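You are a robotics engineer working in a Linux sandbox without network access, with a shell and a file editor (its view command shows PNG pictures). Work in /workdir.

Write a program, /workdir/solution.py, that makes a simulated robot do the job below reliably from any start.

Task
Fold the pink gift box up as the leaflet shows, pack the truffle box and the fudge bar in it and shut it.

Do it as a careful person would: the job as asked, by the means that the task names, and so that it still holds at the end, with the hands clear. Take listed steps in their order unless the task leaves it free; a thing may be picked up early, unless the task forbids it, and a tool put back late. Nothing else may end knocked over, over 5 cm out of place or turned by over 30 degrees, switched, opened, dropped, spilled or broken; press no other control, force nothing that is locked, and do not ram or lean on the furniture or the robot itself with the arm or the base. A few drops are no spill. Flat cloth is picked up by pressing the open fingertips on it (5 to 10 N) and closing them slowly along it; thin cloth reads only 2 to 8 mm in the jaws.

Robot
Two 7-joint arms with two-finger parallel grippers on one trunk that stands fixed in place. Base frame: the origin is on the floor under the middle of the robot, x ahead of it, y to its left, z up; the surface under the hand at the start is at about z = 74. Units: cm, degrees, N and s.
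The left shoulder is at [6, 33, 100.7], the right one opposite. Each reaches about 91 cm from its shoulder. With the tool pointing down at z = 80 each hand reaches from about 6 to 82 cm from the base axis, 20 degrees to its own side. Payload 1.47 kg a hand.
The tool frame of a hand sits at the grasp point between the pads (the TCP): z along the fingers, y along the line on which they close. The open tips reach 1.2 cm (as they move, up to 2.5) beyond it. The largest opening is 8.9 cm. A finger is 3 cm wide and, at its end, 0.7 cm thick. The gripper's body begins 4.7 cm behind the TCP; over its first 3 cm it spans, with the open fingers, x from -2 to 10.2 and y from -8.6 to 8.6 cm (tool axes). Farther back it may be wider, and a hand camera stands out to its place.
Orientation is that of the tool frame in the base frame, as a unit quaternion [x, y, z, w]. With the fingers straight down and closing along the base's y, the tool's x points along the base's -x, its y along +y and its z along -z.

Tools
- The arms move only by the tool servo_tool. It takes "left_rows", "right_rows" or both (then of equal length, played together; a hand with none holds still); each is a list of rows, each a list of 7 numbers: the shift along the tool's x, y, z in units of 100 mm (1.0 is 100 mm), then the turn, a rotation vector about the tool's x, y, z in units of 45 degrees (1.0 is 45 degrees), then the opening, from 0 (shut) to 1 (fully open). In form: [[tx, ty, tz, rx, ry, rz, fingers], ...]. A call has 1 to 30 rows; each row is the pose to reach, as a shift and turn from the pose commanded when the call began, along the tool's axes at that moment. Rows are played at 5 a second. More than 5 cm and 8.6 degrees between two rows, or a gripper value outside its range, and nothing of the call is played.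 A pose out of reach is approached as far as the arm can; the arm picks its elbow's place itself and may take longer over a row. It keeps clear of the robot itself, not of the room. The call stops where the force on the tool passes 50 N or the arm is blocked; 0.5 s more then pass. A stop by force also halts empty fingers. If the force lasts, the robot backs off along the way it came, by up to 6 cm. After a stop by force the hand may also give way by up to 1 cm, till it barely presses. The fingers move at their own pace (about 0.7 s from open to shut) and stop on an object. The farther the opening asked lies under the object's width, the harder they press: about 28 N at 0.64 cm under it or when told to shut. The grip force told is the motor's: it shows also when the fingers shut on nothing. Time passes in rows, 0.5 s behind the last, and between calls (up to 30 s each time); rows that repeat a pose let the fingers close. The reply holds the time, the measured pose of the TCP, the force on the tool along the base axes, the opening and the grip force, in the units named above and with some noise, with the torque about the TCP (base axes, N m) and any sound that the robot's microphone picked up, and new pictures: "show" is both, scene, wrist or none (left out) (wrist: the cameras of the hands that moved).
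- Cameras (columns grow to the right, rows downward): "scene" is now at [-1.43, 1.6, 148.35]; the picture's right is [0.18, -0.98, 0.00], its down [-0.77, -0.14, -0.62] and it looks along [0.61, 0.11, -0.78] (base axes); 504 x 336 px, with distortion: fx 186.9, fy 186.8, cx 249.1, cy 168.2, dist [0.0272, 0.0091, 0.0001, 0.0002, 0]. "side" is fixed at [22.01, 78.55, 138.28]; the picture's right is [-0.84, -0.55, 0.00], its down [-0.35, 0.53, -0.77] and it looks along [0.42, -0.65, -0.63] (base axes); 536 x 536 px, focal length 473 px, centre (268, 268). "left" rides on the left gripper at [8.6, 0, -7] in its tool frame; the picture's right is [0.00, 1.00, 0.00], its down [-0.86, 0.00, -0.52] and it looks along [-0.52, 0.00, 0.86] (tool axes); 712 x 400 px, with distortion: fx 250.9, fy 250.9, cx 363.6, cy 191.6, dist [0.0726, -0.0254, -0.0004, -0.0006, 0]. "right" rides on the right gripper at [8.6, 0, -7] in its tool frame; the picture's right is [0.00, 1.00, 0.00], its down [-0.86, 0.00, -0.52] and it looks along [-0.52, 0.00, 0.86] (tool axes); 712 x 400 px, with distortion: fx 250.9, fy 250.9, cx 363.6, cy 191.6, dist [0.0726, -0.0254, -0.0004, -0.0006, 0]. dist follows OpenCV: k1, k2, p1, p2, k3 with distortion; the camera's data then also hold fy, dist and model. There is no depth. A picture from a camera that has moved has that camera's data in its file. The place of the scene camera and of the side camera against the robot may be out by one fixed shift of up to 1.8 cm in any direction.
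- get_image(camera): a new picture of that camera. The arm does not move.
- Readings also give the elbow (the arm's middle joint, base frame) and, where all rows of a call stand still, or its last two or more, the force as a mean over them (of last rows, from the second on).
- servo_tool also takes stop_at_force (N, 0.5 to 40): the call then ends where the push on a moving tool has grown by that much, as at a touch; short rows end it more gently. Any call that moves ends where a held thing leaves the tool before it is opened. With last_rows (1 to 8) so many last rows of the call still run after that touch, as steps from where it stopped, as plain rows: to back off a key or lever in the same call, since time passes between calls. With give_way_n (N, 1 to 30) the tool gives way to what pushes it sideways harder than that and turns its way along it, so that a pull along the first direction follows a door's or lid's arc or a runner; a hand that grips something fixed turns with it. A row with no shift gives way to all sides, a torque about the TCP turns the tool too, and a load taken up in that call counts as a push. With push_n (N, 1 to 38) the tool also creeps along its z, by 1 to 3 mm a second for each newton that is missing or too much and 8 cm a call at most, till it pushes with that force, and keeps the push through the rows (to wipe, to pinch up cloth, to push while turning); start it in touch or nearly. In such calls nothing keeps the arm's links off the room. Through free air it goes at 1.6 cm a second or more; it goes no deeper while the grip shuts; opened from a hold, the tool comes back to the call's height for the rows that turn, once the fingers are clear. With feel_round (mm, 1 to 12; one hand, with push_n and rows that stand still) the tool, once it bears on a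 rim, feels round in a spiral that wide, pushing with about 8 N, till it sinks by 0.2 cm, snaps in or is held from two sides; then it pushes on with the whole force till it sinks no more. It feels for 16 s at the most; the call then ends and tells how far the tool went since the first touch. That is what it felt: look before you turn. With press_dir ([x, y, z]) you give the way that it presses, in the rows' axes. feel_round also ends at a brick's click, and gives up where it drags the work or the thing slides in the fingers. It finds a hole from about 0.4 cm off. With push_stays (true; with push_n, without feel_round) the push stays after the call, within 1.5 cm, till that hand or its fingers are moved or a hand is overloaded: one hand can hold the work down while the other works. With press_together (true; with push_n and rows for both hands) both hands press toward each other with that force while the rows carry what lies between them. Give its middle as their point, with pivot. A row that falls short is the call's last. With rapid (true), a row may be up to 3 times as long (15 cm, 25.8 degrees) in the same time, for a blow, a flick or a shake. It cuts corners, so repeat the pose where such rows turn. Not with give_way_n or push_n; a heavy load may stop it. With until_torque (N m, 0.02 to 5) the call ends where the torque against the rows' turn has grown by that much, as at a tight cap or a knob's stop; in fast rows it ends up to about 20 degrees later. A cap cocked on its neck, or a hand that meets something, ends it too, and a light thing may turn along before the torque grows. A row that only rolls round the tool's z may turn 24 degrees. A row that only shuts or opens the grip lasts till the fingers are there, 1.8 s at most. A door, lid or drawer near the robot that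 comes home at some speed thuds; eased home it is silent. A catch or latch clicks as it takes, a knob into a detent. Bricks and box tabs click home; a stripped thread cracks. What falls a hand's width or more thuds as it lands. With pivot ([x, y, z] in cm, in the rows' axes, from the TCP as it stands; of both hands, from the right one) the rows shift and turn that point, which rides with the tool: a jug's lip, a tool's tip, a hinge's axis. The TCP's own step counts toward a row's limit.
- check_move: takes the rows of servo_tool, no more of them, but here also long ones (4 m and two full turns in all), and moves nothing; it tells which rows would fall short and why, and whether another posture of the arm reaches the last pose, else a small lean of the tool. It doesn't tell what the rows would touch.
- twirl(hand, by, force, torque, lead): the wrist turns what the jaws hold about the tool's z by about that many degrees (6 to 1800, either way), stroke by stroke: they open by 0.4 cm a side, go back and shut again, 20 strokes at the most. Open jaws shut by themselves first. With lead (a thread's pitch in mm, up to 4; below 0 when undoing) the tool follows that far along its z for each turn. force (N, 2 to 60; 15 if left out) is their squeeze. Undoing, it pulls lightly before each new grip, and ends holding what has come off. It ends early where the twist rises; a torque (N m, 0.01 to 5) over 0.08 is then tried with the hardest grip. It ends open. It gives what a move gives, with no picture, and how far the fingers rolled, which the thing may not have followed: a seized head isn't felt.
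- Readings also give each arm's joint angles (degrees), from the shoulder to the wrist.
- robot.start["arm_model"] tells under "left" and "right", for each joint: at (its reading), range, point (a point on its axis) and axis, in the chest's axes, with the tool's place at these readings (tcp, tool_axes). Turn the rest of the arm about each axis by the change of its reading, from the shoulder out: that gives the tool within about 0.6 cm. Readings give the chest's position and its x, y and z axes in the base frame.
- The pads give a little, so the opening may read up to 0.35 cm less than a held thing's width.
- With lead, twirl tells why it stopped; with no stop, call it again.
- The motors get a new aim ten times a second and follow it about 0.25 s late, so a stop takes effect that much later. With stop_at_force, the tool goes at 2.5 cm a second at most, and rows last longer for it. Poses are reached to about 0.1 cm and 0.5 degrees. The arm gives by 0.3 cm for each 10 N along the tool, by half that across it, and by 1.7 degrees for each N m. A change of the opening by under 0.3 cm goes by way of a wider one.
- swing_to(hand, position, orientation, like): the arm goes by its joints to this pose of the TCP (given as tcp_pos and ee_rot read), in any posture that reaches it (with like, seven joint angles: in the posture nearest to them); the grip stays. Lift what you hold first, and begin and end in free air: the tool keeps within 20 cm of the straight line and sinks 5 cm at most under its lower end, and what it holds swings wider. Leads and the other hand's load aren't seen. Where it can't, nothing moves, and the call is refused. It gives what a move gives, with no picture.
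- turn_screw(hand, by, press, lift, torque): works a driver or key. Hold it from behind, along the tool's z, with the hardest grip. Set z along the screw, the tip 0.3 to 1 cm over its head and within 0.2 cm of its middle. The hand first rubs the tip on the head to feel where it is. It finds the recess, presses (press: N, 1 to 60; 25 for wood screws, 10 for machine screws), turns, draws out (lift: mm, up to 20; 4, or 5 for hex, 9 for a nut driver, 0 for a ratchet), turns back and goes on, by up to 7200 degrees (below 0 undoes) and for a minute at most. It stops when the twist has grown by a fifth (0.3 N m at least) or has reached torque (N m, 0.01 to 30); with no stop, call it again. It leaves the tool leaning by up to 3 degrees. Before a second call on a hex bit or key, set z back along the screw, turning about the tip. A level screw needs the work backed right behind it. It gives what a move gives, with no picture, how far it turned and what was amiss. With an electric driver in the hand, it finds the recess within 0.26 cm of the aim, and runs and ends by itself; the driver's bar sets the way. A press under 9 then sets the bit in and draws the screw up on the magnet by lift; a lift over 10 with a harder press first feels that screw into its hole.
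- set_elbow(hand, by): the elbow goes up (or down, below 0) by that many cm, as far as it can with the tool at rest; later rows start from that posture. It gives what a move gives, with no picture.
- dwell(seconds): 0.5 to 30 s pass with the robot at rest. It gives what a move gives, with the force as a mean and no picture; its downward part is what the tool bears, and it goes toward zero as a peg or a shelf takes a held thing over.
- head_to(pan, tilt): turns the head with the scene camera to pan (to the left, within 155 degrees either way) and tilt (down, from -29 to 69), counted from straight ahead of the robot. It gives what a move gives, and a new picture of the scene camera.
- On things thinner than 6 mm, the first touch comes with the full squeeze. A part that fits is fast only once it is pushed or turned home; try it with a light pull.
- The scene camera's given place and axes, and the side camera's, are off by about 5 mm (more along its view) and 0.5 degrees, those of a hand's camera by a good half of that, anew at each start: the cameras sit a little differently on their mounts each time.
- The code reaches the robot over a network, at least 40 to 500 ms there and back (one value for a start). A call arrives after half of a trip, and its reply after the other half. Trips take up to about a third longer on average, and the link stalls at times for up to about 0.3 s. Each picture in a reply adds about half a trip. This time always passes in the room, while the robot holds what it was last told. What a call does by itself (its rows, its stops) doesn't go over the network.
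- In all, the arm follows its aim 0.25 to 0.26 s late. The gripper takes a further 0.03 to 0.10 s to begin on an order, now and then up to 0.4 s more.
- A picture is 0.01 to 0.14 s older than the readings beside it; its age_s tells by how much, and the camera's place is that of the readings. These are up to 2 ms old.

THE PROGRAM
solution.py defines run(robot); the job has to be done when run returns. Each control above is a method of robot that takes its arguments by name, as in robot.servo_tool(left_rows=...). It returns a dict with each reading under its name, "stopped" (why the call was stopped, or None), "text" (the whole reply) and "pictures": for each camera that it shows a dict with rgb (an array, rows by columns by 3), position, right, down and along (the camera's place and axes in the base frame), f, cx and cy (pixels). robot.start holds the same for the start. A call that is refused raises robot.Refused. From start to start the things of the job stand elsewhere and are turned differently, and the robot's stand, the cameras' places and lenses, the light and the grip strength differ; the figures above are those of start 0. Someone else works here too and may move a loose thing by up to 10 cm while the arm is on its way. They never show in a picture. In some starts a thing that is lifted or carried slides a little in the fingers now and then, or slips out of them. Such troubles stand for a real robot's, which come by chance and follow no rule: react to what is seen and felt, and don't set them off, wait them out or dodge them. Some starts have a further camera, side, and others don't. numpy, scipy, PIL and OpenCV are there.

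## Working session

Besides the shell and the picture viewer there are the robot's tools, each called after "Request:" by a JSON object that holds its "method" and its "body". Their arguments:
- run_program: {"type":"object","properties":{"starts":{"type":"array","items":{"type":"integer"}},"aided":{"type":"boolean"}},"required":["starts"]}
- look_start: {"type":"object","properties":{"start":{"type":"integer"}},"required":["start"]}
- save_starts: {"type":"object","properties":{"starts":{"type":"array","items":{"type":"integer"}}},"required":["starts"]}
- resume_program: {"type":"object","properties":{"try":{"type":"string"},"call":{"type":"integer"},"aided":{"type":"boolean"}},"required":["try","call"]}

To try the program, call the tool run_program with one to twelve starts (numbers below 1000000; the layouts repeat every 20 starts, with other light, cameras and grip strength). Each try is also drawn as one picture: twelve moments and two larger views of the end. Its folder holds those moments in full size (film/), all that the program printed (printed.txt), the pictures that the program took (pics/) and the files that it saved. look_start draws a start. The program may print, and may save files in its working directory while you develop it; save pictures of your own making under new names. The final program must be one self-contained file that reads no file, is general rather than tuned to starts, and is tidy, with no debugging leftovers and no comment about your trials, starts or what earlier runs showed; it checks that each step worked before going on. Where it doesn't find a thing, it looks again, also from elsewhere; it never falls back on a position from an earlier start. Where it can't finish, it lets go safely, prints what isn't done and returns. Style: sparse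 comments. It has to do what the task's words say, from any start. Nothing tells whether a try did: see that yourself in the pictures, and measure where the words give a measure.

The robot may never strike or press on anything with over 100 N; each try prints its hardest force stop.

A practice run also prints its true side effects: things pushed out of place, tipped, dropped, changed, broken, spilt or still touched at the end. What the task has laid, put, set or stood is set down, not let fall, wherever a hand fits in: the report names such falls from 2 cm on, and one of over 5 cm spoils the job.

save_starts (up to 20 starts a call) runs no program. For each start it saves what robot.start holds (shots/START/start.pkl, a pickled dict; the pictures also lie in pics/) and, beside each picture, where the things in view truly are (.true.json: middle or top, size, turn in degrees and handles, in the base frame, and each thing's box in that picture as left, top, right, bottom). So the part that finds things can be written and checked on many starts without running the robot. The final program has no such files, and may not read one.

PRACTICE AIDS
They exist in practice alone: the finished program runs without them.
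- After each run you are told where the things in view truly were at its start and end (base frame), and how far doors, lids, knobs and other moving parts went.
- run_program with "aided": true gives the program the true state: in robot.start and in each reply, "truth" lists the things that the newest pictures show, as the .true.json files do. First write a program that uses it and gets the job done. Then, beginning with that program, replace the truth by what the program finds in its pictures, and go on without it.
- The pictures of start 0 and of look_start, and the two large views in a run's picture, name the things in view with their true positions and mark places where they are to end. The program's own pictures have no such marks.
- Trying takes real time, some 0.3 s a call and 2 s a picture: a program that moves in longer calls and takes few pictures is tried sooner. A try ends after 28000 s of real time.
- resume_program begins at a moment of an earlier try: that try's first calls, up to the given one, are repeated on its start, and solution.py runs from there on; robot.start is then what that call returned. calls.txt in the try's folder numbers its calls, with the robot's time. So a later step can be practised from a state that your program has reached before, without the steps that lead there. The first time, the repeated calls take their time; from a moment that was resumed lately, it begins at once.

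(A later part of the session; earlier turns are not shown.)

```bash
cd /workdir/dev; cat work.py table.py kin.py main.py
```

```text
JOINT_GIVE = np.array([3e-6, 2e-5, 8e-6, 8e-6, 5e-5, 3e-5, 5e-5])
OTHER = {"left": "right", "right": "left"}
MIDDLE = np.array([0.0, 5.5, 0.0])
TABLE_HEIGHT = 74.0


class Job:
    """The arms, the cameras and what is known of the box. Poses given to its methods are in the box's frame."""

    def __init__(self, robot):
        self.robot, self.arms = robot, Arms(robot)
        self.mounts = {name: np.zeros(6) for name in (*HANDS, "scene")}
        self.casts = {name: np.zeros(2) for name in self.mounts}
        self.box, self.table, self.settled, self.packed = None, None, set(), {}

    def view(self, name):
        view = View(name, self.robot.get_image(camera=name)["pictures"][name], self.mounts[name], self.casts[name])
        view.overlook([shape for hand in HANDS for shape in hand_shapes(self.arms.pose(hand))]
                      + [self.box.at(list(product((u - 2.6, u + 2.6), (-6, 6), (CARD, CARD + SWEET[2])))) for u in self.packed.values()])
        return view

    def refit(self, views, box):
        return fit(views, box, {name: 4.0 for name in box.angles if name not in self.settled})

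    def read(self, views, box, changed, shapes):
        judge = Judge(views, box)
        box = scanned = self.refit(views, box.folded(**changed))
        for guesses in (*shapes, *map(sweep, changed)):
            scanned = judge.scan(scanned, guesses)
        if scanned.angles != box.angles:
            box = max(box, self.refit(views, scanned), key=judge.score)
        return box, judge.trusts(box)

    def see(self, changed={}, *shapes, cameras=HANDS, reach=(12, 24)):
        """Find the box anew, with the creases that were changed and the other shapes it may have; returns how far it had moved."""
        old, views = self.box, [self.view(name) for name in cameras]
        box, sure = self.read(views, old, changed, shapes)
        if not sure:
            views += [self.view(name) for name in self.mounts if name not in cameras]
            judge = Judge(views, old)
            found = self.read(views, search(views, old.folded(**changed), *reach, 1.5), changed, shapes)[0]
            box = max(box, found, key=judge.score)
            if not judge.trusts(box):
                box = max(box, self.read(views, find_box(views, box), changed, shapes)[0], key=judge.score)
                if support(views, box)[0] < 60:
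                    raise Stop("the box is not to be seen")
        self.box = box
        return np.linalg.norm(box.o - old.o) + abs(wrapped(box.yaw - old.yaw)) / 4

    def move(self, hand, path, **options):
        self.move_both({hand: [path] if isinstance(path, Pose) else path}, **options)

    def move_both(self, paths, **options):
        self.arms.must({hand: [self.box.pose(q) for q in path] for hand, path in paths.items()}, **options)

    def here(self, hand):
        aim = self.arms.aim[hand]
        return Pose(self.box.local(aim.p), self.box.R.T @ aim.R, aim.w)

    def prepare(self, hand, path):
        """With the hand at its lookout, get the arm ready for a path and for the way back."""
        if self.parked(hand):
            way = [self.box.pose(q) for q in (path[0].back(5), *path, path[-1].back(5))]
            self.arms.prepare(hand, way, [way[-1].but(p=self.lookout(hand).p)])

    def way(self, a, b):
        """From one pose in the room to another, over the lid if that stands in between."""
        rim = self.box.at(outline(self.box))
        gaps = np.linalg.norm(np.linspace(a.p, b.p, 12)[:, None] - rim[rim[:, 2] > self.box.o[2] + 13], axis=-1).min(1, initial=99)
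        over = [q.but(p=[*q.p[:2], rim[:, 2].max() + 9]) for q in (a, b)]
        return over * bool(gaps.min() < min(7, gaps[0] - 2, gaps[-1] - 2)) + [b, b]

    def hover(self, hand, pose, back=6.0, up=5.0):
        self.arms.must({hand: self.way(self.arms.aim[hand], self.box.pose(pose.back(back).moved(up * UP)))}, cm=4.8, deg=8.4)

    def approach(self, aim, back=6.0, up=5.0):
        """Hover short of the poses that aim gives for the box, until the box is seen to stay where it is."""
        for _ in range(3):
            for hand, pose in aim(self.box).items():
                self.hover(hand, pose, back, up)
            if self.see() < 1.5:
                return aim(self.box)
        raise Stop("the box does not stay in its place")

    def lookout(self, hand):
        """A pose on the hand's own side, clear of the box, from which its camera sees the box."""
        side = -SIGN[hand]
        x, y, z = self.box.o
        return Pose([np.clip(x - 4, 36, 52), y + 26 * side, z + 22], leaning([0, side], 55), MAX_OPEN)

    def park(self, hand, back=6.0, up=5.0):
        q, goal = self.arms.aim[hand].back(back), self.lookout(hand)
        end = goal if angle_between(q.R, goal.R) < 68 else goal.but(R=q.R)
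        self.arms.go({hand: [q, q.moved(up * UP), *self.way(q.moved(up * UP), end)]}, cm=4.8, deg=8.4)
        if np.linalg.norm(self.arms.aim[hand].p - goal.p) > 12:
            raise Stop(f"the {hand} hand could not be drawn back")
        if angle_between(self.arms.aim[hand].R, goal.R) > 1 or self.arms.awkward(hand, goal, 35):
            self.arms.swing(hand, goal)

    def parked(self, hand):
        return np.linalg.norm(self.arms.aim[hand].p - self.lookout(hand).p) < 4

    def park_both(self):
        for hand in HANDS:
            if not self.parked(hand):
                self.park(hand)

    def give(self, hand):
        jacobian = self.arms.chain[hand].forward(np.radians(self.arms.joints(hand)))[2][:3]
        return (jacobian * JOINT_GIVE) @ jacobian.T

    def press(self, hands, force):
        """Bear straight down, making up for the way the arms give."""
        arms, felt = self.arms, {h: np.zeros(3) for h in hands}
        for _ in range(4):
            arms.must({h: [arms.aim[h].moved(-0.85 * self.give(h) @ (force * UP - felt[h]))] * 5 for h in hands})
            felt = {h: arms.force(h) for h in hands}
            if all(abs(f[2] - force) < 0.15 * force + 0.5 and np.linalg.norm(f[:2]) < 0.1 * force + 0.7 for f in felt.values()):
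                break

    @contextmanager
    def holding_down(self, hand, pose, force=18.0):
        self.move(hand, [pose.moved([0, 0, 1.5]), pose.moved([0, 0, 0.4]), pose, pose])
        rest = self.arms.aim[hand]
        self.press([hand], force)
        yield
        self.arms.must({hand: [rest, rest, rest.moved(0.5 * UP), rest.moved(2 * UP)]})


def survey(job):
    """Find the blank, learn from it how the cameras sit, and map the table."""
    arms = job.arms
    views = [View(name, picture) for name, picture in job.robot.start["pictures"].items() if name in job.mounts]
    job.box = find_box(views, Box(0, 0, TABLE_HEIGHT, 0))
    for k, (dx, dy, height, turn, lean) in enumerate(((-6, 15, 18, 125, 0), (-4, 26, 21, 70, 50), (0, 15, 16, 20, 20))):
        poses = {}
        for hand in HANDS:
            side, shoulder = -SIGN[hand], arms.chain[hand].shoulder * [1, 1, 0]
            out = (job.box.at(MIDDLE) + [dx, side * dy, 0] - shoulder) * [1, 1, 0]
            p = shoulder + unit(out) * np.clip(np.linalg.norm(out), 38, 60) + (TABLE_HEIGHT + height) * UP
            poses[hand] = Pose(p, leaning(-rot(UP, -side * turn) @ out, lean), MAX_OPEN)
            if k == 0:
                arms.swing(hand, poses[hand])
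        if k > 0:
            arms.go({hand: [pose] * 4 for hand, pose in poses.items()}, cm=4.8, deg=8.4)
        views += [job.view(name) for name in (job.mounts if k == 1 else HANDS)]
    job.box = find_box(views, job.box)
    for name in job.mounts:
        own = [view for view in views if view.name == name]
        job.casts[name] = colour_cast(own, job.box)
        for view in own:
            view.set_cast(job.casts[name])
    job.box = fit(views, job.box, {}, job.mounts, (9, 6, 4, 3, 2, 2, 2, 2))
    if not Judge(views, job.box).trusts(job.box):
        raise Stop("the flat box was not found")
    job.table = Table(views, job.box, arms.chain)


CARD_TONE = (0.34, 0.0)
GRID = np.stack(np.meshgrid(np.arange(0.0, 120), np.arange(-70.0, 110), indexing="ij"), -1)


def disc(size):
    return cv2.getStructuringElement(cv2.MORPH_ELLIPSE, (size, size))


def find_box(views, like):
    """The box, wherever the most pink lies on the table."""
    cells = flat(GRID, like.o[2])
    pink = np.sum([sample(view.evidence, view.project(cells)) for view in views], 0)
    x, y = GRID[np.unravel_index(cv2.GaussianBlur(np.maximum(pink, 0), (0, 0), 10).argmax(), pink.shape)]
    rough = search(views, Box(x, y, like.o[2], 0, like.angles), 18, 180, 3)
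    return fit(views, search(views, rough, 4, 12, 1), {})


def colour_cast(views, blank):
    """How far the card's colour in these pictures is from its own."""
    tones = np.concatenate([sample(np.dstack([v.red, v.blue, v.pink]), v.project(blank.at(FACE_POINT))) for v in views])
    tones = tones[tones[:, 2] > 0.6, :2]
    return np.median(tones, 0) - CARD_TONE if len(tones) > 30 else np.zeros(2)


def distances(free):
    free = np.uint8(free)
    return cv2.distanceTransform(free, cv2.DIST_L2, 5) - cv2.distanceTransform(1 - free, cv2.DIST_L2, 5)


def outline(box):
    R, t = placed(box)
    return box.local(np.einsum("nij,nj->ni", R[EDGE_PANEL], EDGE_POINT) + t[EDGE_PANEL])[::4]


class Stage:
    """What some of the work asks of the box's place: poses of the hands, and points that must be on the table."""

    def __init__(self, liked, turns, shape, poses, footing):
        self.liked, self.turns, self.poses, self.footing = liked, turns, poses, flat(footing)
        self.rim = outline(shape)


class Table:
    """The near edge, and how far each place is from anything that is not bare wood."""

    def __init__(self, views, blank, chains):
        self.z, self.chains = blank.o[2], chains
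        cells = flat(GRID, self.z)
        steep = [np.linalg.norm(cells - view.pos, axis=-1) < 2.2 * (view.pos[2] - self.z) for view in views]
        bare = np.max([sample(view.wood, view.project(cells)) * near for view, near in zip(views, steep)], 0) > 0.5
        under = cv2.dilate(np.uint8(label_at(blank.local(cells)[..., :2]) >= 0), disc(3))
        bare = cv2.morphologyEx(np.uint8(bare) | under, cv2.MORPH_CLOSE, disc(3))
        parts = cv2.connectedComponents(cv2.morphologyEx(bare, cv2.MORPH_OPEN, disc(9)))[1]
        self.free = parts == np.bincount(parts[under > 0]).argmax()
        self.edge = float(np.median(self.free.argmax(0)[self.free.any(0)])) + 1
        outline = cv2.convexHull(cv2.findNonZero(np.uint8(self.free)))
        self.top = cv2.fillPoly(np.zeros(self.free.shape, np.float32), [outline], 1) * (GRID[..., 0] < self.edge + 52)
        # Only the leaflet, at the back of the table, stands higher than the sweets on their slab.
        self.low, self.high = (distances(self.free | (GRID[..., 0] < self.edge + depth)) for depth in (3, 48))

    def holds(self, points):
        return sample(self.top, (points[..., :2] - GRID[0, 0])[..., ::-1])

    def room(self, points):
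        cells = (points[..., :2] - GRID[0, 0])[..., ::-1]
        return np.where(points[..., 2] < self.z + 6, sample(self.low, cells, -9.0), sample(self.high, cells, -9.0)).min(-1)

    def cost(self, stage, spots, yaw):
        def at(points):
            return spots[:, None] + np.asarray(points) @ rot(UP, yaw).T

        lack = 2 * np.maximum(0, 2.5 - self.room(at(stage.rim)))
        lack += 4 * np.maximum(0, self.edge + 2 - at(stage.footing)[..., 0].min(1))
        for hand, q in stage.poses:
            z = q.R[:, 2]
            fingers = at([q.p + 2 * z + s * (q.w / 2 + 1) * q.R[:, 1] for s in (-1, 1)])
            lack += np.maximum(0, 3.5 - self.room(fingers)) + np.maximum(0, 9 - self.room(at([q.p - 12 * z, q.p - 25 * z]))) / 2
            lack += self.chains[hand].strain(at([q.p])[:, 0], rot(UP, yaw) @ z)
        return lack + 0.05 * np.linalg.norm(spots[:, :2] - stage.liked[:2], axis=1) + 0.04 * abs(wrapped(yaw - stage.liked[2]))

    def best_place(self, stage, box):
        """The best place for the work, and how much worse the box stands now."""
        spots = flat(list(product(np.arange(34.0, 72), np.arange(0.0, 48))), self.z)
        costs = np.array([self.cost(stage, spots, yaw) for yaw in stage.turns])
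        i, j = np.unravel_index(costs.argmin(), costs.shape)
        askew = max(0, min(abs(wrapped(box.yaw - yaw)) for yaw in stage.turns) - 7)
        return Box(*spots[j], stage.turns[i], box.angles), self.cost(stage, box.o[None], box.yaw)[0] + askew - costs.min()


POSTURE = np.array([0, 0.3, 1.0, 0, 0.3, 0, 0])
LEVER = np.array([1, 1, 1, 20, 20, 20.0])


class Chain:
    def __init__(self, start, hand):
        m = start["arm_model"][hand]
        o, C = np.array(start["chest position"], float), np.array(start["chest axes"], float).T
        self.q0 = np.radians(m["at"])
        self.lo, self.hi = np.radians(m["range"]).T
        self.points = o + np.array(m["point"]) @ C.T
        self.axes = np.array([unit(a) for a in m["axis"]]) @ C.T
        self.tcp = o + C @ np.array(m["tcp"])
        self.tool = Rot.from_matrix(C @ np.array(m["tool_axes"]).T).as_matrix()
        self.shoulder = self.points[0]

    def forward(self, q):
        turns = Rot.from_rotvec(self.axes * (q - self.q0)[:, None]).as_matrix()
        R, t = np.eye(3), np.zeros(3)
        points, axes = np.empty((7, 3)), np.empty((7, 3))
        for i in range(7):
            points[i], axes[i] = R @ self.points[i] + t, R @ self.axes[i]
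            R = R @ turns[i]
            t = points[i] - R @ self.points[i]
        p = R @ self.tcp + t
        return p, R @ self.tool, np.vstack([np.cross(axes, p - points).T, axes.T]), points

    def solve(self, pose, q, steps=40, pull=0.25):
        q = np.array(q, float)
        mid, half = (self.lo + self.hi) / 2, (self.hi - self.lo) / 2
        for _ in range(steps):
            p, R, J, _ = self.forward(q)
            err = np.r_[pose.p - p, Rot.from_matrix(pose.R @ R.T).as_rotvec()] * LEVER
            J = J * LEVER[:, None]
            inverse = J.T @ np.linalg.inv(J @ J.T + 0.5 * np.eye(6))
            step = inverse @ (err * min(1.0, 12 / max(np.linalg.norm(err), 1e-9)))
            if pull:
                slope = POSTURE * q + 3 * ((q - mid) / half) ** 9 / half
                step -= pull * (slope - np.linalg.pinv(J) @ (J @ slope))
            q = np.clip(q + np.clip(step, -0.4, 0.4), self.lo, self.hi)
        p, R, _, _ = self.forward(q)
        miss = np.linalg.norm(pose.p - p) + angle_between(R, pose.R) / 3
        return q, miss, float(POSTURE @ q ** 2 / 2 + 0.3 * np.sum(((q - mid) / half) ** 10))

    def posture(self, pose):
        d = pose.p - 25 * pose.R[:, 2] - self.shoulder
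        first = np.arctan2(d[1], d[0]) * np.sign(self.axes[0][2])
        found = [self.solve(pose, np.r_[first, np.radians([25, 0, 110, 0, 50, roll])]) for roll in (-110, 0, 110)]
        return min(found, key=lambda f: 10 * max(f[1] - 0.1, 0) + f[2])

    def swivels(self, pose):
        """Postures for this pose with the elbow turned to either side, and how far the joints go for each."""
        found = [(0.0, self.posture(pose)[0])]
        for sign in (-1, 1):
            q, way = found[0][1], sign * np.array([1.0, 0, -1, 0, 0, 0, 0])
            for k in range(1, 15):
                free = np.linalg.svd(self.forward(q)[2])[2][-1]
                way = free * np.sign(free @ way)
                q = self.solve(pose, q + 0.15 * way, 2, 0)[0]
                found += [(0.15 * k, q)] * (k % 2 == 0)
        return found

    def roughness(self, q, poses, work):
        """How badly the arm follows poses from a posture, moving its joints as little as it can; work indexes those in touch."""
        total = 0.0
        for k, pose in enumerate(poses):
            last, (q, miss, odd) = q, self.solve(pose, q, 3, 0)
            total += 5 * max(0, miss - 0.1)
            if k in work:
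                _, _, J, points = self.forward(q)
                ease, elbow = np.linalg.svd(J * LEVER[:, None], compute_uv=False)[-1], points[3] - self.shoulder
                cramped = max(0, 14 - elbow[2]) + max(0, abs(elbow[1]) - 21)
                total += np.sum(((q - last) / 0.3) ** 4) + max(0, 3.5 - ease) ** 2 / 2 + (odd + cramped) / len(work)
        return total + odd / 2

    def strain(self, points, along):
        """By how much the wrist is too far out or too near the robot, with the tool at these points."""
        wrist = points - 24.7 * along
        d = wrist - self.shoulder
        far = np.hypot(d @ along, np.linalg.norm(np.cross(d, along), axis=-1) - 7.6)
        near = np.minimum(np.linalg.norm(d[:, :2], axis=1), wrist[:, 0] + 2)
        return np.maximum(0, far - 58) ** 2 / 8 + np.maximum(0, 27 - near) / 2


class Step:
    """A part of the job, how to tell that it is done, and the shapes that it may leave the box in."""

    def __init__(self, words, act, done, *shapes):
        self.words, self.act, self.done, self.shapes = words, act, done, shapes


def both_sides(box, *parts):
    return min(box[f"{side} {part}"] for side in HANDS for part in parts)


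STEPS = [Step("finding the flat box", survey, lambda job: job.table is not None),
         Step("folding the front wall up", raise_front, lambda job: job.box["front"] > 70, sweep("front")),
         Step("folding the back wall up", raise_back, lambda job: job.box["back"] > 55, sweep("back")),
         Step("folding the ears in", fold_ears, lambda job: both_sides(job.box, "front ear", "back ear") > 60),
         Step("folding the side walls up", raise_sides, lambda job: both_sides(job.box, "outer") > 30, *map(flap_shapes, HANDS)),
         *[Step(f"rolling the {side} wall in", partial(roll_side, side=side), lambda job, side=side: side + " inner" in job.settled,
                sweep("back"), flap_shapes(side)) for side in ("right", "left")],
         *[Step(f"packing the {name}", partial(pack, name=name), lambda job, name=name: name in job.packed) for name in SWEETS],
         Step("shutting the lid", close_up, lambda job: is_shut(job.box), LID_SHAPES, sweep("left wing"), sweep("right wing"))]


def draw_back(job):
    """Let go, and take the hands away from the box."""
    for hand in HANDS:
        job.arms.resync(hand)
    job.arms.go({hand: [q.but(w=max(q.w, job.arms.width(hand) + 2))] * 3 for hand, q in job.arms.aim.items()})
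    for hand in HANDS if job.table else ():
        with suppress(Stop):
            job.park(hand, 5, 5)


def attempt(job, step):
    for tries in range(TRIES):
        try:
            if tries and job.table:
                job.see({}, *step.shapes, cameras=list(job.mounts))
            if not step.done(job):
                step.act(job)
            if step.done(job):
                return True
            print(f"{step.words}: it did not work")
        except (Stop, job.robot.Refused) as trouble:
            print(f"{step.words}: {trouble}")
            draw_back(job)
    return False


TRIES = 4


def run(robot):
    job = Job(robot)
    for k, step in enumerate(STEPS):
        if not attempt(job, step):
            return print("Not done:", ", ".join(rest.words for rest in STEPS[k:]))
    print("The box is folded, packed and shut.")
```

```bash
cd /workdir/dev; cat lid.py; cat aid.py x2.py mk lg
```

```text
TUCKING = [(51, 46, 3.6, 28), (53, 60, 3.6, 28), (55, 72, 3.6, 28), (56, 82, 3.6, 28), (57, 92, 3.6, 28), (58, 102, 3.6, 28),
           (60, 110, 3.6, 28), (64, 112, 3.6, 28), (69, 109, 3.4, 26), (74, 104, 2.4, 17), (79, 99, 1.4, 8)]
LID_SHAPES = [{"lid": lid, "tuck": tuck} for lid, tuck in product(steps(0, 82.5, 7.5), (0, 25, 50, 70))] + [{"lid": 90, "tuck": 89}]


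def on_wing(box, side, lid, wing, w=0.0):
    """Fingers astride a wing's upper edge."""
    box = box.folded(lid=lid, back=np.interp(lid, [0, 15], [box["back"], 89]))
    crease = box.crease(side + " wing", (SIGN[side] * LID_U, LID_V + 8.7))
    out, up, tilt = crease.along(wing), box.crease("lid").along(lid), np.radians(17)
    return finger_at(crease.o + 3.1 * out, frame(-up * np.cos(tilt) - out * np.sin(tilt), x=-out)).but(w=w)


def on_tuck(box, lid, tuck, w=0.0):
    """Fingers astride the tuck flap's right end."""
    crease = box.folded(lid=lid).crease("tuck", (6.0, TUCK_V))
    return finger_at(crease.at(tuck, 3.8), frame([-1, 0, 0], x=-crease.along(tuck))).but(w=w)


def beside(side, w):
    return Pose([22 * SIGN[side], -1, 17], rot([0, SIGN[side], 0], 10) @ leaning([0, -1], 5), w)


def off_wing(q, side):
    """Out from below the lid to beside the box."""
    q = q.but(w=2.4)
    clear = q.back(3.2)
    return [q, q, clear, Pose(clear.p + [7.5 * SIGN[side], 0, 1], rot([1, 0, 0], -10) @ q.R, 2.4), beside(side, 2.4)]


def backstop(box):
    """Open fingers behind the top of the back wall."""
    R = rot([0, 1, 0], -35) @ leaning([0, -1], -14)
    return finger_at(box.crease("back").at(box["back"], 4.5) + [0, CARD / 2, 0], R, 3.6, x=-PAD_HALF)


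def steering(box, lid, tuck, r, lean, w=5.0):
    """The front fingertip on the tuck flap, the rear one over the lid."""
    crease = box.folded(lid=lid).crease("tuck")
    R, normal = rot([1, 0, 0], lean) @ frame(-UP, x=[-1, 0, 0]), crease.along(tuck + 90)
    sunk = max(0.0, -PAD_THICK * R[:, 1] @ normal)
    return finger_at(crease.at(tuck, r) - normal * (CARD / 2 + sunk), R, w, y=-w / 2)


def lid_stage():
    shape = BLANK.folded(front=90, back=89, **latched("left"), **latched("right"))
    poses = [(side, on_wing(shape, side, *angles)) for side in HANDS for angles in ((0, 0), (0, 98), (32, 89))]
    poses += [("right", on_wing(shape, "right", 56, 89)), ("right", on_tuck(shape, 36, 0)), ("left", backstop(shape))]
    return Stage((50, 14, -75), (-70, -75, -80), shape, poses, [(u, -HALF_V - 1) for u in (-HALF_U, HALF_U)])


def wing_path(box, side):
    wing = box[side + " wing"]
    way = [(box["lid"] * s, wing) for s in (1, 0.75, 0.5, 0.25)] + [(0, a) for a in np.linspace(wing, 98, 14)]
    way += [(5, 98), (10, 98), (15, 98), (20, 98), (25, 96), (29, 92), (32, 89), (32, 89)]
    way += [(a, 89) for a in np.r_[steps(32, 56, 5), 56, 56, steps(56, 37, 5)] if side == "right"]
    return [on_wing(box, side, *angles) for angles in way]


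def fold_wings(job):
    """Both wings folded in, and the lid lowered until the side walls hold them."""
    bring(job, lid_stage())
    for h in HANDS:
        path = wing_path(job.box, h)
        job.prepare(h, path + off_wing(path[-1], h))
    first = job.approach(lambda box: {h: wing_path(box, h)[0].but(w=3) for h in HANDS}, 5, 0)
    job.move_both({h: [q.back(5), q, q] + [q.but(w=0)] * 3 for h, q in first.items()}, cm=2)
    if not all(0.1 < job.arms.width(h) < 0.8 for h in HANDS):
        raise Stop("a wing was not caught")
    left, right = (wing_path(job.box, h) for h in HANDS)
    job.move_both({"left": left, "right": right[:len(left)]})
    job.move("left", off_wing(left[-1], "left"))
    job.move("right", right[len(left):] + off_wing(right[-1], "right"))
    job.park_both()
    job.box = job.box.folded(back=90)
    job.see({"lid": 36, "left wing": 86, "right wing": 86})


@contextmanager
def backed(job):
    """The left hand keeps the box from sliding away; the right one waits beside it."""
    for _ in range(3):
        stop = backstop(job.box)
        job.move_both({"left": [stop.moved([-19, 3, 8]), stop.moved([-3, 3, 4]), stop.moved([0, 2, 0])], "right": [job.here("right")]})
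        if job.see() < 1.5:
            break
        job.move("left", job.here("left").moved([-12, 3, 8]))
    stop = backstop(job.box)
    job.move_both({"left": [stop.moved([0, 1, 0]), stop, stop], "right": [beside("right", 4.0)]})
    yield job.box
    job.move("left", [stop.moved(d) for d in ([0, 1.5, 0], [0, 3, 8], [-19, 3, 10])])
    job.park_both()


def bend_tuck(job):
    """The tuck flap bent well over, and the lid lowered by it."""
    with backed(job) as box:
        lid, q = box["lid"], on_tuck(box, box["lid"], box["tuck"], 4.0)
        if lid + box["tuck"] > 140:
            raise Stop("the tuck flap is too low to be taken")
        job.move("right", [q.back(9), q.back(4), q, q] + [q.but(w=0)] * 3)
        if not 0.1 < job.arms.width("right") < 0.8:
            raise Stop("the tuck flap was not caught")
        way = [(a, box["tuck"]) for a in steps(lid, min(lid, 38), 5)] + [(min(lid, 38), a) for a in np.r_[steps(box["tuck"], 95), 95, 95]]
        way += list(np.linspace(way[-1], (68, 52), 8)) + [(a, 50) for a in np.r_[68, steps(68, 52, 4)]]
        q = on_tuck(box, *way[-1], 2.0)
        job.move("right", [on_tuck(box, *angles) for angles in way] + [q, q, q.back(8), beside("right", 7)])
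    job.see({"lid": 50, "tuck": 48}, LID_SHAPES)


def shut_lid(job):
    """Steer the tuck flap in behind the front wall, then press the lid home."""
    with backed(job) as box:
        path = [steering(box, *row) for row in TUCKING]
        job.move("right", [path[0].moved(d) for d in ([18, 0, 6], [0, 0, 4], [0, 0, 1.5])] + path[:1] * 2, cm=3.5)
        job.move("right", path + path[-1:] * 2, cm=0.7)
        q = path[-1].but(w=7)
        job.move("right", [q.moved(-q.R[:, 1] * np.sign(q.R[1, 1]))] * 3 + [q.moved([0, -1, 1]), q.moved([0, -2, 6])]
                 + [q.but(w=0).moved([0, dv, 6]) for dv in (-2, -1)])
        for start, end in ((66, 92), (92, 95), (95, 97), (97, 99)):
            path = [pushing(box.crease("lid"), a, 10.0, rot([1, 0, 0], 12) @ frame(-UP, x=[-1, 0, 0])) for a in steps(start, end, 3)]
            job.move("right", path + path[-1:] * 3)
            if job.arms.force("right")[2] > 7:
                break
        job.move("right", [path[-1].moved(z * UP) for z in (0.3, 0.6, 1, 2, 4, 8)] + [path[-1].moved([18, -2, 10])])
    job.box = job.box.folded(tuck=89)
    job.see({"lid": 90}, LID_SHAPES)


def wings_caught(box):
    return box["lid"] > 25 and min(box["left wing"], box["right wing"]) > 76


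def is_shut(box):
    """From outside, a lid that lies between the walls cannot be told more closely."""
    return box["lid"] > 80 and box["tuck"] > 75


def close_up(job):
    if not wings_caught(job.box):
        fold_wings(job)
        if not wings_caught(job.box):
            raise Stop("the wings sprang out")
    if not (38 < job.box["tuck"] and 44 < job.box["lid"] < 58):
        bend_tuck(job)
        if job.box["tuck"] < 38:
            raise Stop("the tuck flap did not stay bent")
    shut_lid(job)


import pickle, os, time, glob, traceback
PLUMBING = ("call", "play", "go", "must", "move", "move_both", "view", "<listcomp>", "<module>", "run", "attempt", "_run_code", "_run_module_as_main", "g")
TRUE = {"front": "front wall", "back": "back wall", "lid": "lid", "tuck": "tuck flap"}
for _s in HANDS:
    TRUE.update({_s + " outer": _s + " outer wall", _s + " top": _s + " wall top", _s + " inner": _s + " inner wall",
                 _s + " front ear": _s + " front ear", _s + " back ear": _s + " back ear", _s + " wing": _s + " lid wing"})
SHORT = {k: "".join(w[0] for w in k.split()).capitalize() if " " in k else k for k in TRUE}
np.set_printoptions(precision=2, suppress=True, linewidth=200)


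def log(*a):
    with open("log.txt", "a") as f:
        f.write(" ".join(map(str, a)) + "\n")


def things(r):
    t = r.get("truth") or []
    if isinstance(t, dict):
        t = t["things"]
    return {x["name"]: x for x in t}


def true_box(T, old):
    n = "pink gift box"
    angles = {k: T[n + " " + v]["now"] for k, v in TRUE.items() if n + " " + v in T}
    model = Box(0, 0, 0, 0, {**old.angles, **angles})
    P, Q = [], []
    if n in T:
        P.append((0, 0)), Q.append(T[n]["centre"][:2])
    for k in ("front", "back", "lid", "tuck", "left outer", "right outer", "left top", "right top", "left inner", "right inner"):
        chain, seen = k, True
        while chain != "base":
            seen, chain = seen and n + " " + TRUE[chain] in T, PANELS[chain][0]
        if seen:
            P.append(model.crease(k).o[:2]), Q.append(T[n + " " + TRUE[k]]["pivot"][:2])
    if len(P) < 3:
        return Box(*old.o, old.yaw, angles) if n not in T else Box(*T[n]["centre"][:2], 74.0, T[n]["yaw"], angles)
    P, Q = np.array(P, float), np.array(Q, float)
    a, b = P - P.mean(0), Q - Q.mean(0)
    yaw = np.degrees(np.arctan2((a[:, 0] * b[:, 1] - a[:, 1] * b[:, 0]).sum(), (a * b).sum()))
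    o = Q.mean(0) - rot(UP, yaw)[:2, :2] @ P.mean(0)
    return Box(o[0], o[1], 74.0, yaw, angles)


class Spy:
    """Counts calls and keeps the truth of the pictures."""

    def __init__(self, robot, calls=0):
        self._robot, self.calls, self.T, self.t = robot, calls, things(robot.start), robot.start["t"]
        self.start, self.Refused, self.real, self.widths = robot.start, robot.Refused, {}, {h: [] for h in HANDS}
        if "arm_model" not in self.start:
            self.start = {**self.start, "arm_model": pickle.load(open("/workdir/shots/7/start.pkl", "rb"))["arm_model"]}

    def __getattr__(self, name):
        def call(**k):
            self.calls += 1
            t0 = time.time()
            try:
                r = getattr(self._robot, name)(**k)
            except self.Refused as e:
                log("   refused", name, str(e)[:200])
                raise
            self.t = r.get("t", self.t)
            self.real[name[:3]] = self.real.get(name[:3], 0) + time.time() - t0
            with open("trace.txt", "a") as f:
                f.write("%d %.1f %s %s %s\n" % (self.calls, self.t, name[:5], sys._getframe(1).f_code.co_name + "<" + "<".join(x.name for x in traceback.extract_stack()[::-1] if x.name not in PLUMBING)[:40],
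                        [(h[0], len(k.get(h + "_rows", ())), round(r.get(h + "_gripper_width", 0), 2), r.get(h + "_mean force", r.get(h + "_wrist_force")),
                          *([" ".join("%.0f" % a for a in r[h + "_joint angles"])] if h + "_rows" in k or k.get("hand") == h else [])) for h in HANDS]))
            if "left_joint angles" in r and name != "get_image":
                with open("moves.pkl", "ab") as f:
                    pickle.dump((self.calls, name, k, {a: r[a] for a in r if a.startswith(("left_", "right_")) or a in ("t", "stopped")}), f)
            for h in HANDS:
                self.widths[h].append(r.get(h + "_gripper_width"))
            if r.get("pictures"):
                self.T.update(things(r))
            else:
                self.T = {}
            if name == "swing_to":
                log("   swing", k["hand"], np.round(k["like"]).astype(int).tolist(), r["stopped"] or "")
            if name == "servo_tool":
                skip = ("stops so far", "left joints allow", "right joints allow", "t:", "left_", "right_", "chest", "head pan", "time")
                notes = [l for l in r["text"].split("\n") if l.strip() and not l.startswith(skip) and "by as much as was asked" not in l]
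                if notes:
                    log("   ! [%d]" % self.calls, " / ".join(notes).replace("; the commanded pose is now the measured one", "").replace("approached as far as the arm can", "")[:170])
            return r
        return call


def compare(job, old, tag):
    T, box = job.robot.T, job.box
    s = " ".join("%s=%.0f" % (SHORT[k], v) for k, v in box.angles.items() if old is None or abs(v - old[k]) >= 2.5)
    if old is not None:
        d, t = old.local(box.o)[:2], wrapped(box.yaw - old.yaw)
        if np.abs(d).max() > 0.3 or abs(t) > 1:
            s += " moved %s %.1f" % (np.round(d, 1).tolist(), t)
    true = true_box(T, box)
    d, t = true.local(box.o), wrapped(box.yaw - true.yaw)
    e = " ".join("%s%+.0f" % (SHORT[k], box[k] - v) for k, v in true.angles.items() if abs(box[k] - v) > 3.5)
    if "pink gift box" in T and T["pink gift box"]["tilt"] > 1:
        e += " TILT %s" % T["pink gift box"]["tilt"]
    log("  %s [%d t=%.0f]" % (tag, job.robot.calls, job.robot.t), s, "| err %.2f %.2f %.1f" % (d[0], d[1], t), e)
    return true


_see, _read, _view = Job.see, Job.read, Job.view
RECORD = []


def see(job, *a, **k):
    old, job.shots, job.notes = job.box, [], []
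    try:
        return _see(job, *a, **k)
    finally:
        true = compare(job, old, sys._getframe(1).f_code.co_name + " " + " ".join(job.notes))
        RECORD.append(dict(call=job.robot.calls, old=(old.o, old.yaw, old.angles), args=(a, k), shots=job.shots, true=(true.o, true.yaw, true.angles),
                           got=(job.box.o, job.box.yaw, job.box.angles), mounts=job.mounts, casts=job.casts, settled=set(job.settled), T=dict(job.robot.T)))
        pickle.dump(RECORD, open("sees.pkl", "wb"))


def read(job, views, *a):
    box, sure = _read(job, views, *a)
    _, pink, wood = Judge(views, box).covered(box)
    seen, expected = support(views, box)
    job.notes.append("%d/%d w%.0f%s" % (seen, expected, 1000 * wood / max(pink, 1), "" if sure else "?"))
    return box, sure


def view(job, name):
    v = _view(job, name)
    job.shots.append((name, job.robot.calls, v.told[0]))
    return v


import sys
Job.see, Job.read, Job.view, Job.shots = see, read, view, []


FIELDS = ("mounts", "casts", "settled", "packed")
STATES = []


def keep(job, k):
    s = {f: pickle.loads(pickle.dumps(getattr(job, f))) for f in FIELDS}
    s.update(step=k, call=job.robot.calls, t=job.arms.last["t"], tcp=job.arms.last["right_tcp_pos"], clicks=job.arms.clicks,
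             box=(*job.box.o, job.box.yaw, dict(job.box.angles)), aim={h: (q.p, q.R, q.w) for h, q in job.arms.aim.items()},
             table={a: b for a, b in vars(job.table).items() if a != "chains"} if not STATES else STATES[0]["table"],
             model={a: job.robot.start[a] for a in ("arm_model", "chest position", "chest axes")})
    STATES.append(s)
    pickle.dump(STATES, open("states.pkl", "wb"))


def restore(robot):
    near = []
    for f in sorted(glob.glob("/workdir/runs/*/states.pkl"))[::-1]:
        near += [(abs(s["t"] - robot.start["t"]) + np.linalg.norm(np.subtract(s["tcp"], robot.start["right_tcp_pos"])), s) for s in pickle.load(open(f, "rb"))]
        if near and min(n[0] for n in near) < 0.05:
            break
    err, s = min(near, key=lambda n: n[0])
    spy = Spy(robot, s["call"])
    spy.start = {**spy.start, **s["model"]}
    job = Job(spy)
    for f in FIELDS:
        setattr(job, f, s[f])
    job.box, job.arms.clicks, job.arms.aim = Box(*s["box"]), s["clicks"], {h: Pose(*q) for h, q in s["aim"].items()}
    job.table = Table.__new__(Table)
    vars(job.table).update(s["table"], chains=job.arms.chain)
    log("resumed at", s["call"], "step", s["step"], "mismatch %.2f" % err)
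    return job, s["step"]


def print(*a):
    log("  >>", *a)


_find = find_sweet


def find_sweet(job, hand, name, near, reach_cm):
    found, T = _find(job, hand, name, near, reach_cm), job.robot.T
    if found and name in T:
        e = (found[0] + 0.9 * UP - T[name]["centre"]) @ rot(UP, T[name]["yaw"])
        log("  %s [%d] at" % (name, job.robot.calls), np.round(job.box.local(found[0]), 1), "err", np.round(e, 1), "%.0f tilt %s" % (wrapped(2 * (found[1] - T[name]["yaw"])) / 2, T[name].get("tilt")))
    else:
        log("  %s [%d]" % (name, job.robot.calls), found, T.get(name, {}).get("centre"))
    return found


def marked(f):
    def g(job, *a, **k):
        if job.table:
            keep(job, job.step)
        log(" -", f.__name__, "@%d" % job.robot.calls, "(%.0f,%.0f,%.0f)" % (*job.box.o[:2], job.box.yaw))
        return f(job, *a, **k)
    return g


bend_tuck, shut_lid = marked(bend_tuck), marked(shut_lid)


_latch = latch


def latch(job, side, pose):
    n = job.robot.calls
    ok = _latch(job, side, pose)
    log("  latch", ok, job.robot.widths[side][n - job.robot.calls:])
    return ok


def begin(robot):
    return restore(robot) if robot.start["t"] > 0 else (Job(Spy(robot)), 0)


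def run(robot):
    job, first = begin(robot)
    t0 = time.time()
    for k, step in list(enumerate(STEPS))[first:UNTIL]:
        job.step = k
        if job.table:
            keep(job, k)
            log("#%d" % k, step.words, "@%d t=%.0f real=%.0f" % (job.robot.calls, job.robot.t, time.time() - t0), {a: round(b) for a, b in job.robot.real.items()}, "(%.0f,%.0f,%.0f)" % (*job.box.o[:2], job.box.yaw))
        if not attempt(job, step):
            return log("FAILED", step.words, job.robot.calls)
    keep(job, k + 1)
    log("DONE @%d t=%.0f real=%.0f cpu=%.0f" % (job.robot.calls, job.robot.t, time.time() - t0, time.process_time()))


TRIES = 2
#!/bin/bash
cd /workdir/dev; printf "\n\nUNTIL = ${1:-99}\n" > /tmp/until.py
./build.sh base.py kin.py motion.py geom.py eyes.py table.py work.py walls.py sides.py pack.py lid.py main.py aid.py x2.py /tmp/until.py $2
#!/bin/bash
cd /workdir/runs; n=${1:-1}; for d in $(ls -d */ | tail -$n); do echo "== $d"; sed -E 's/ e\[[^]]*\] a[0-9.]+//g' ${d}log.txt | cut -c1-${2:-220}; done
```

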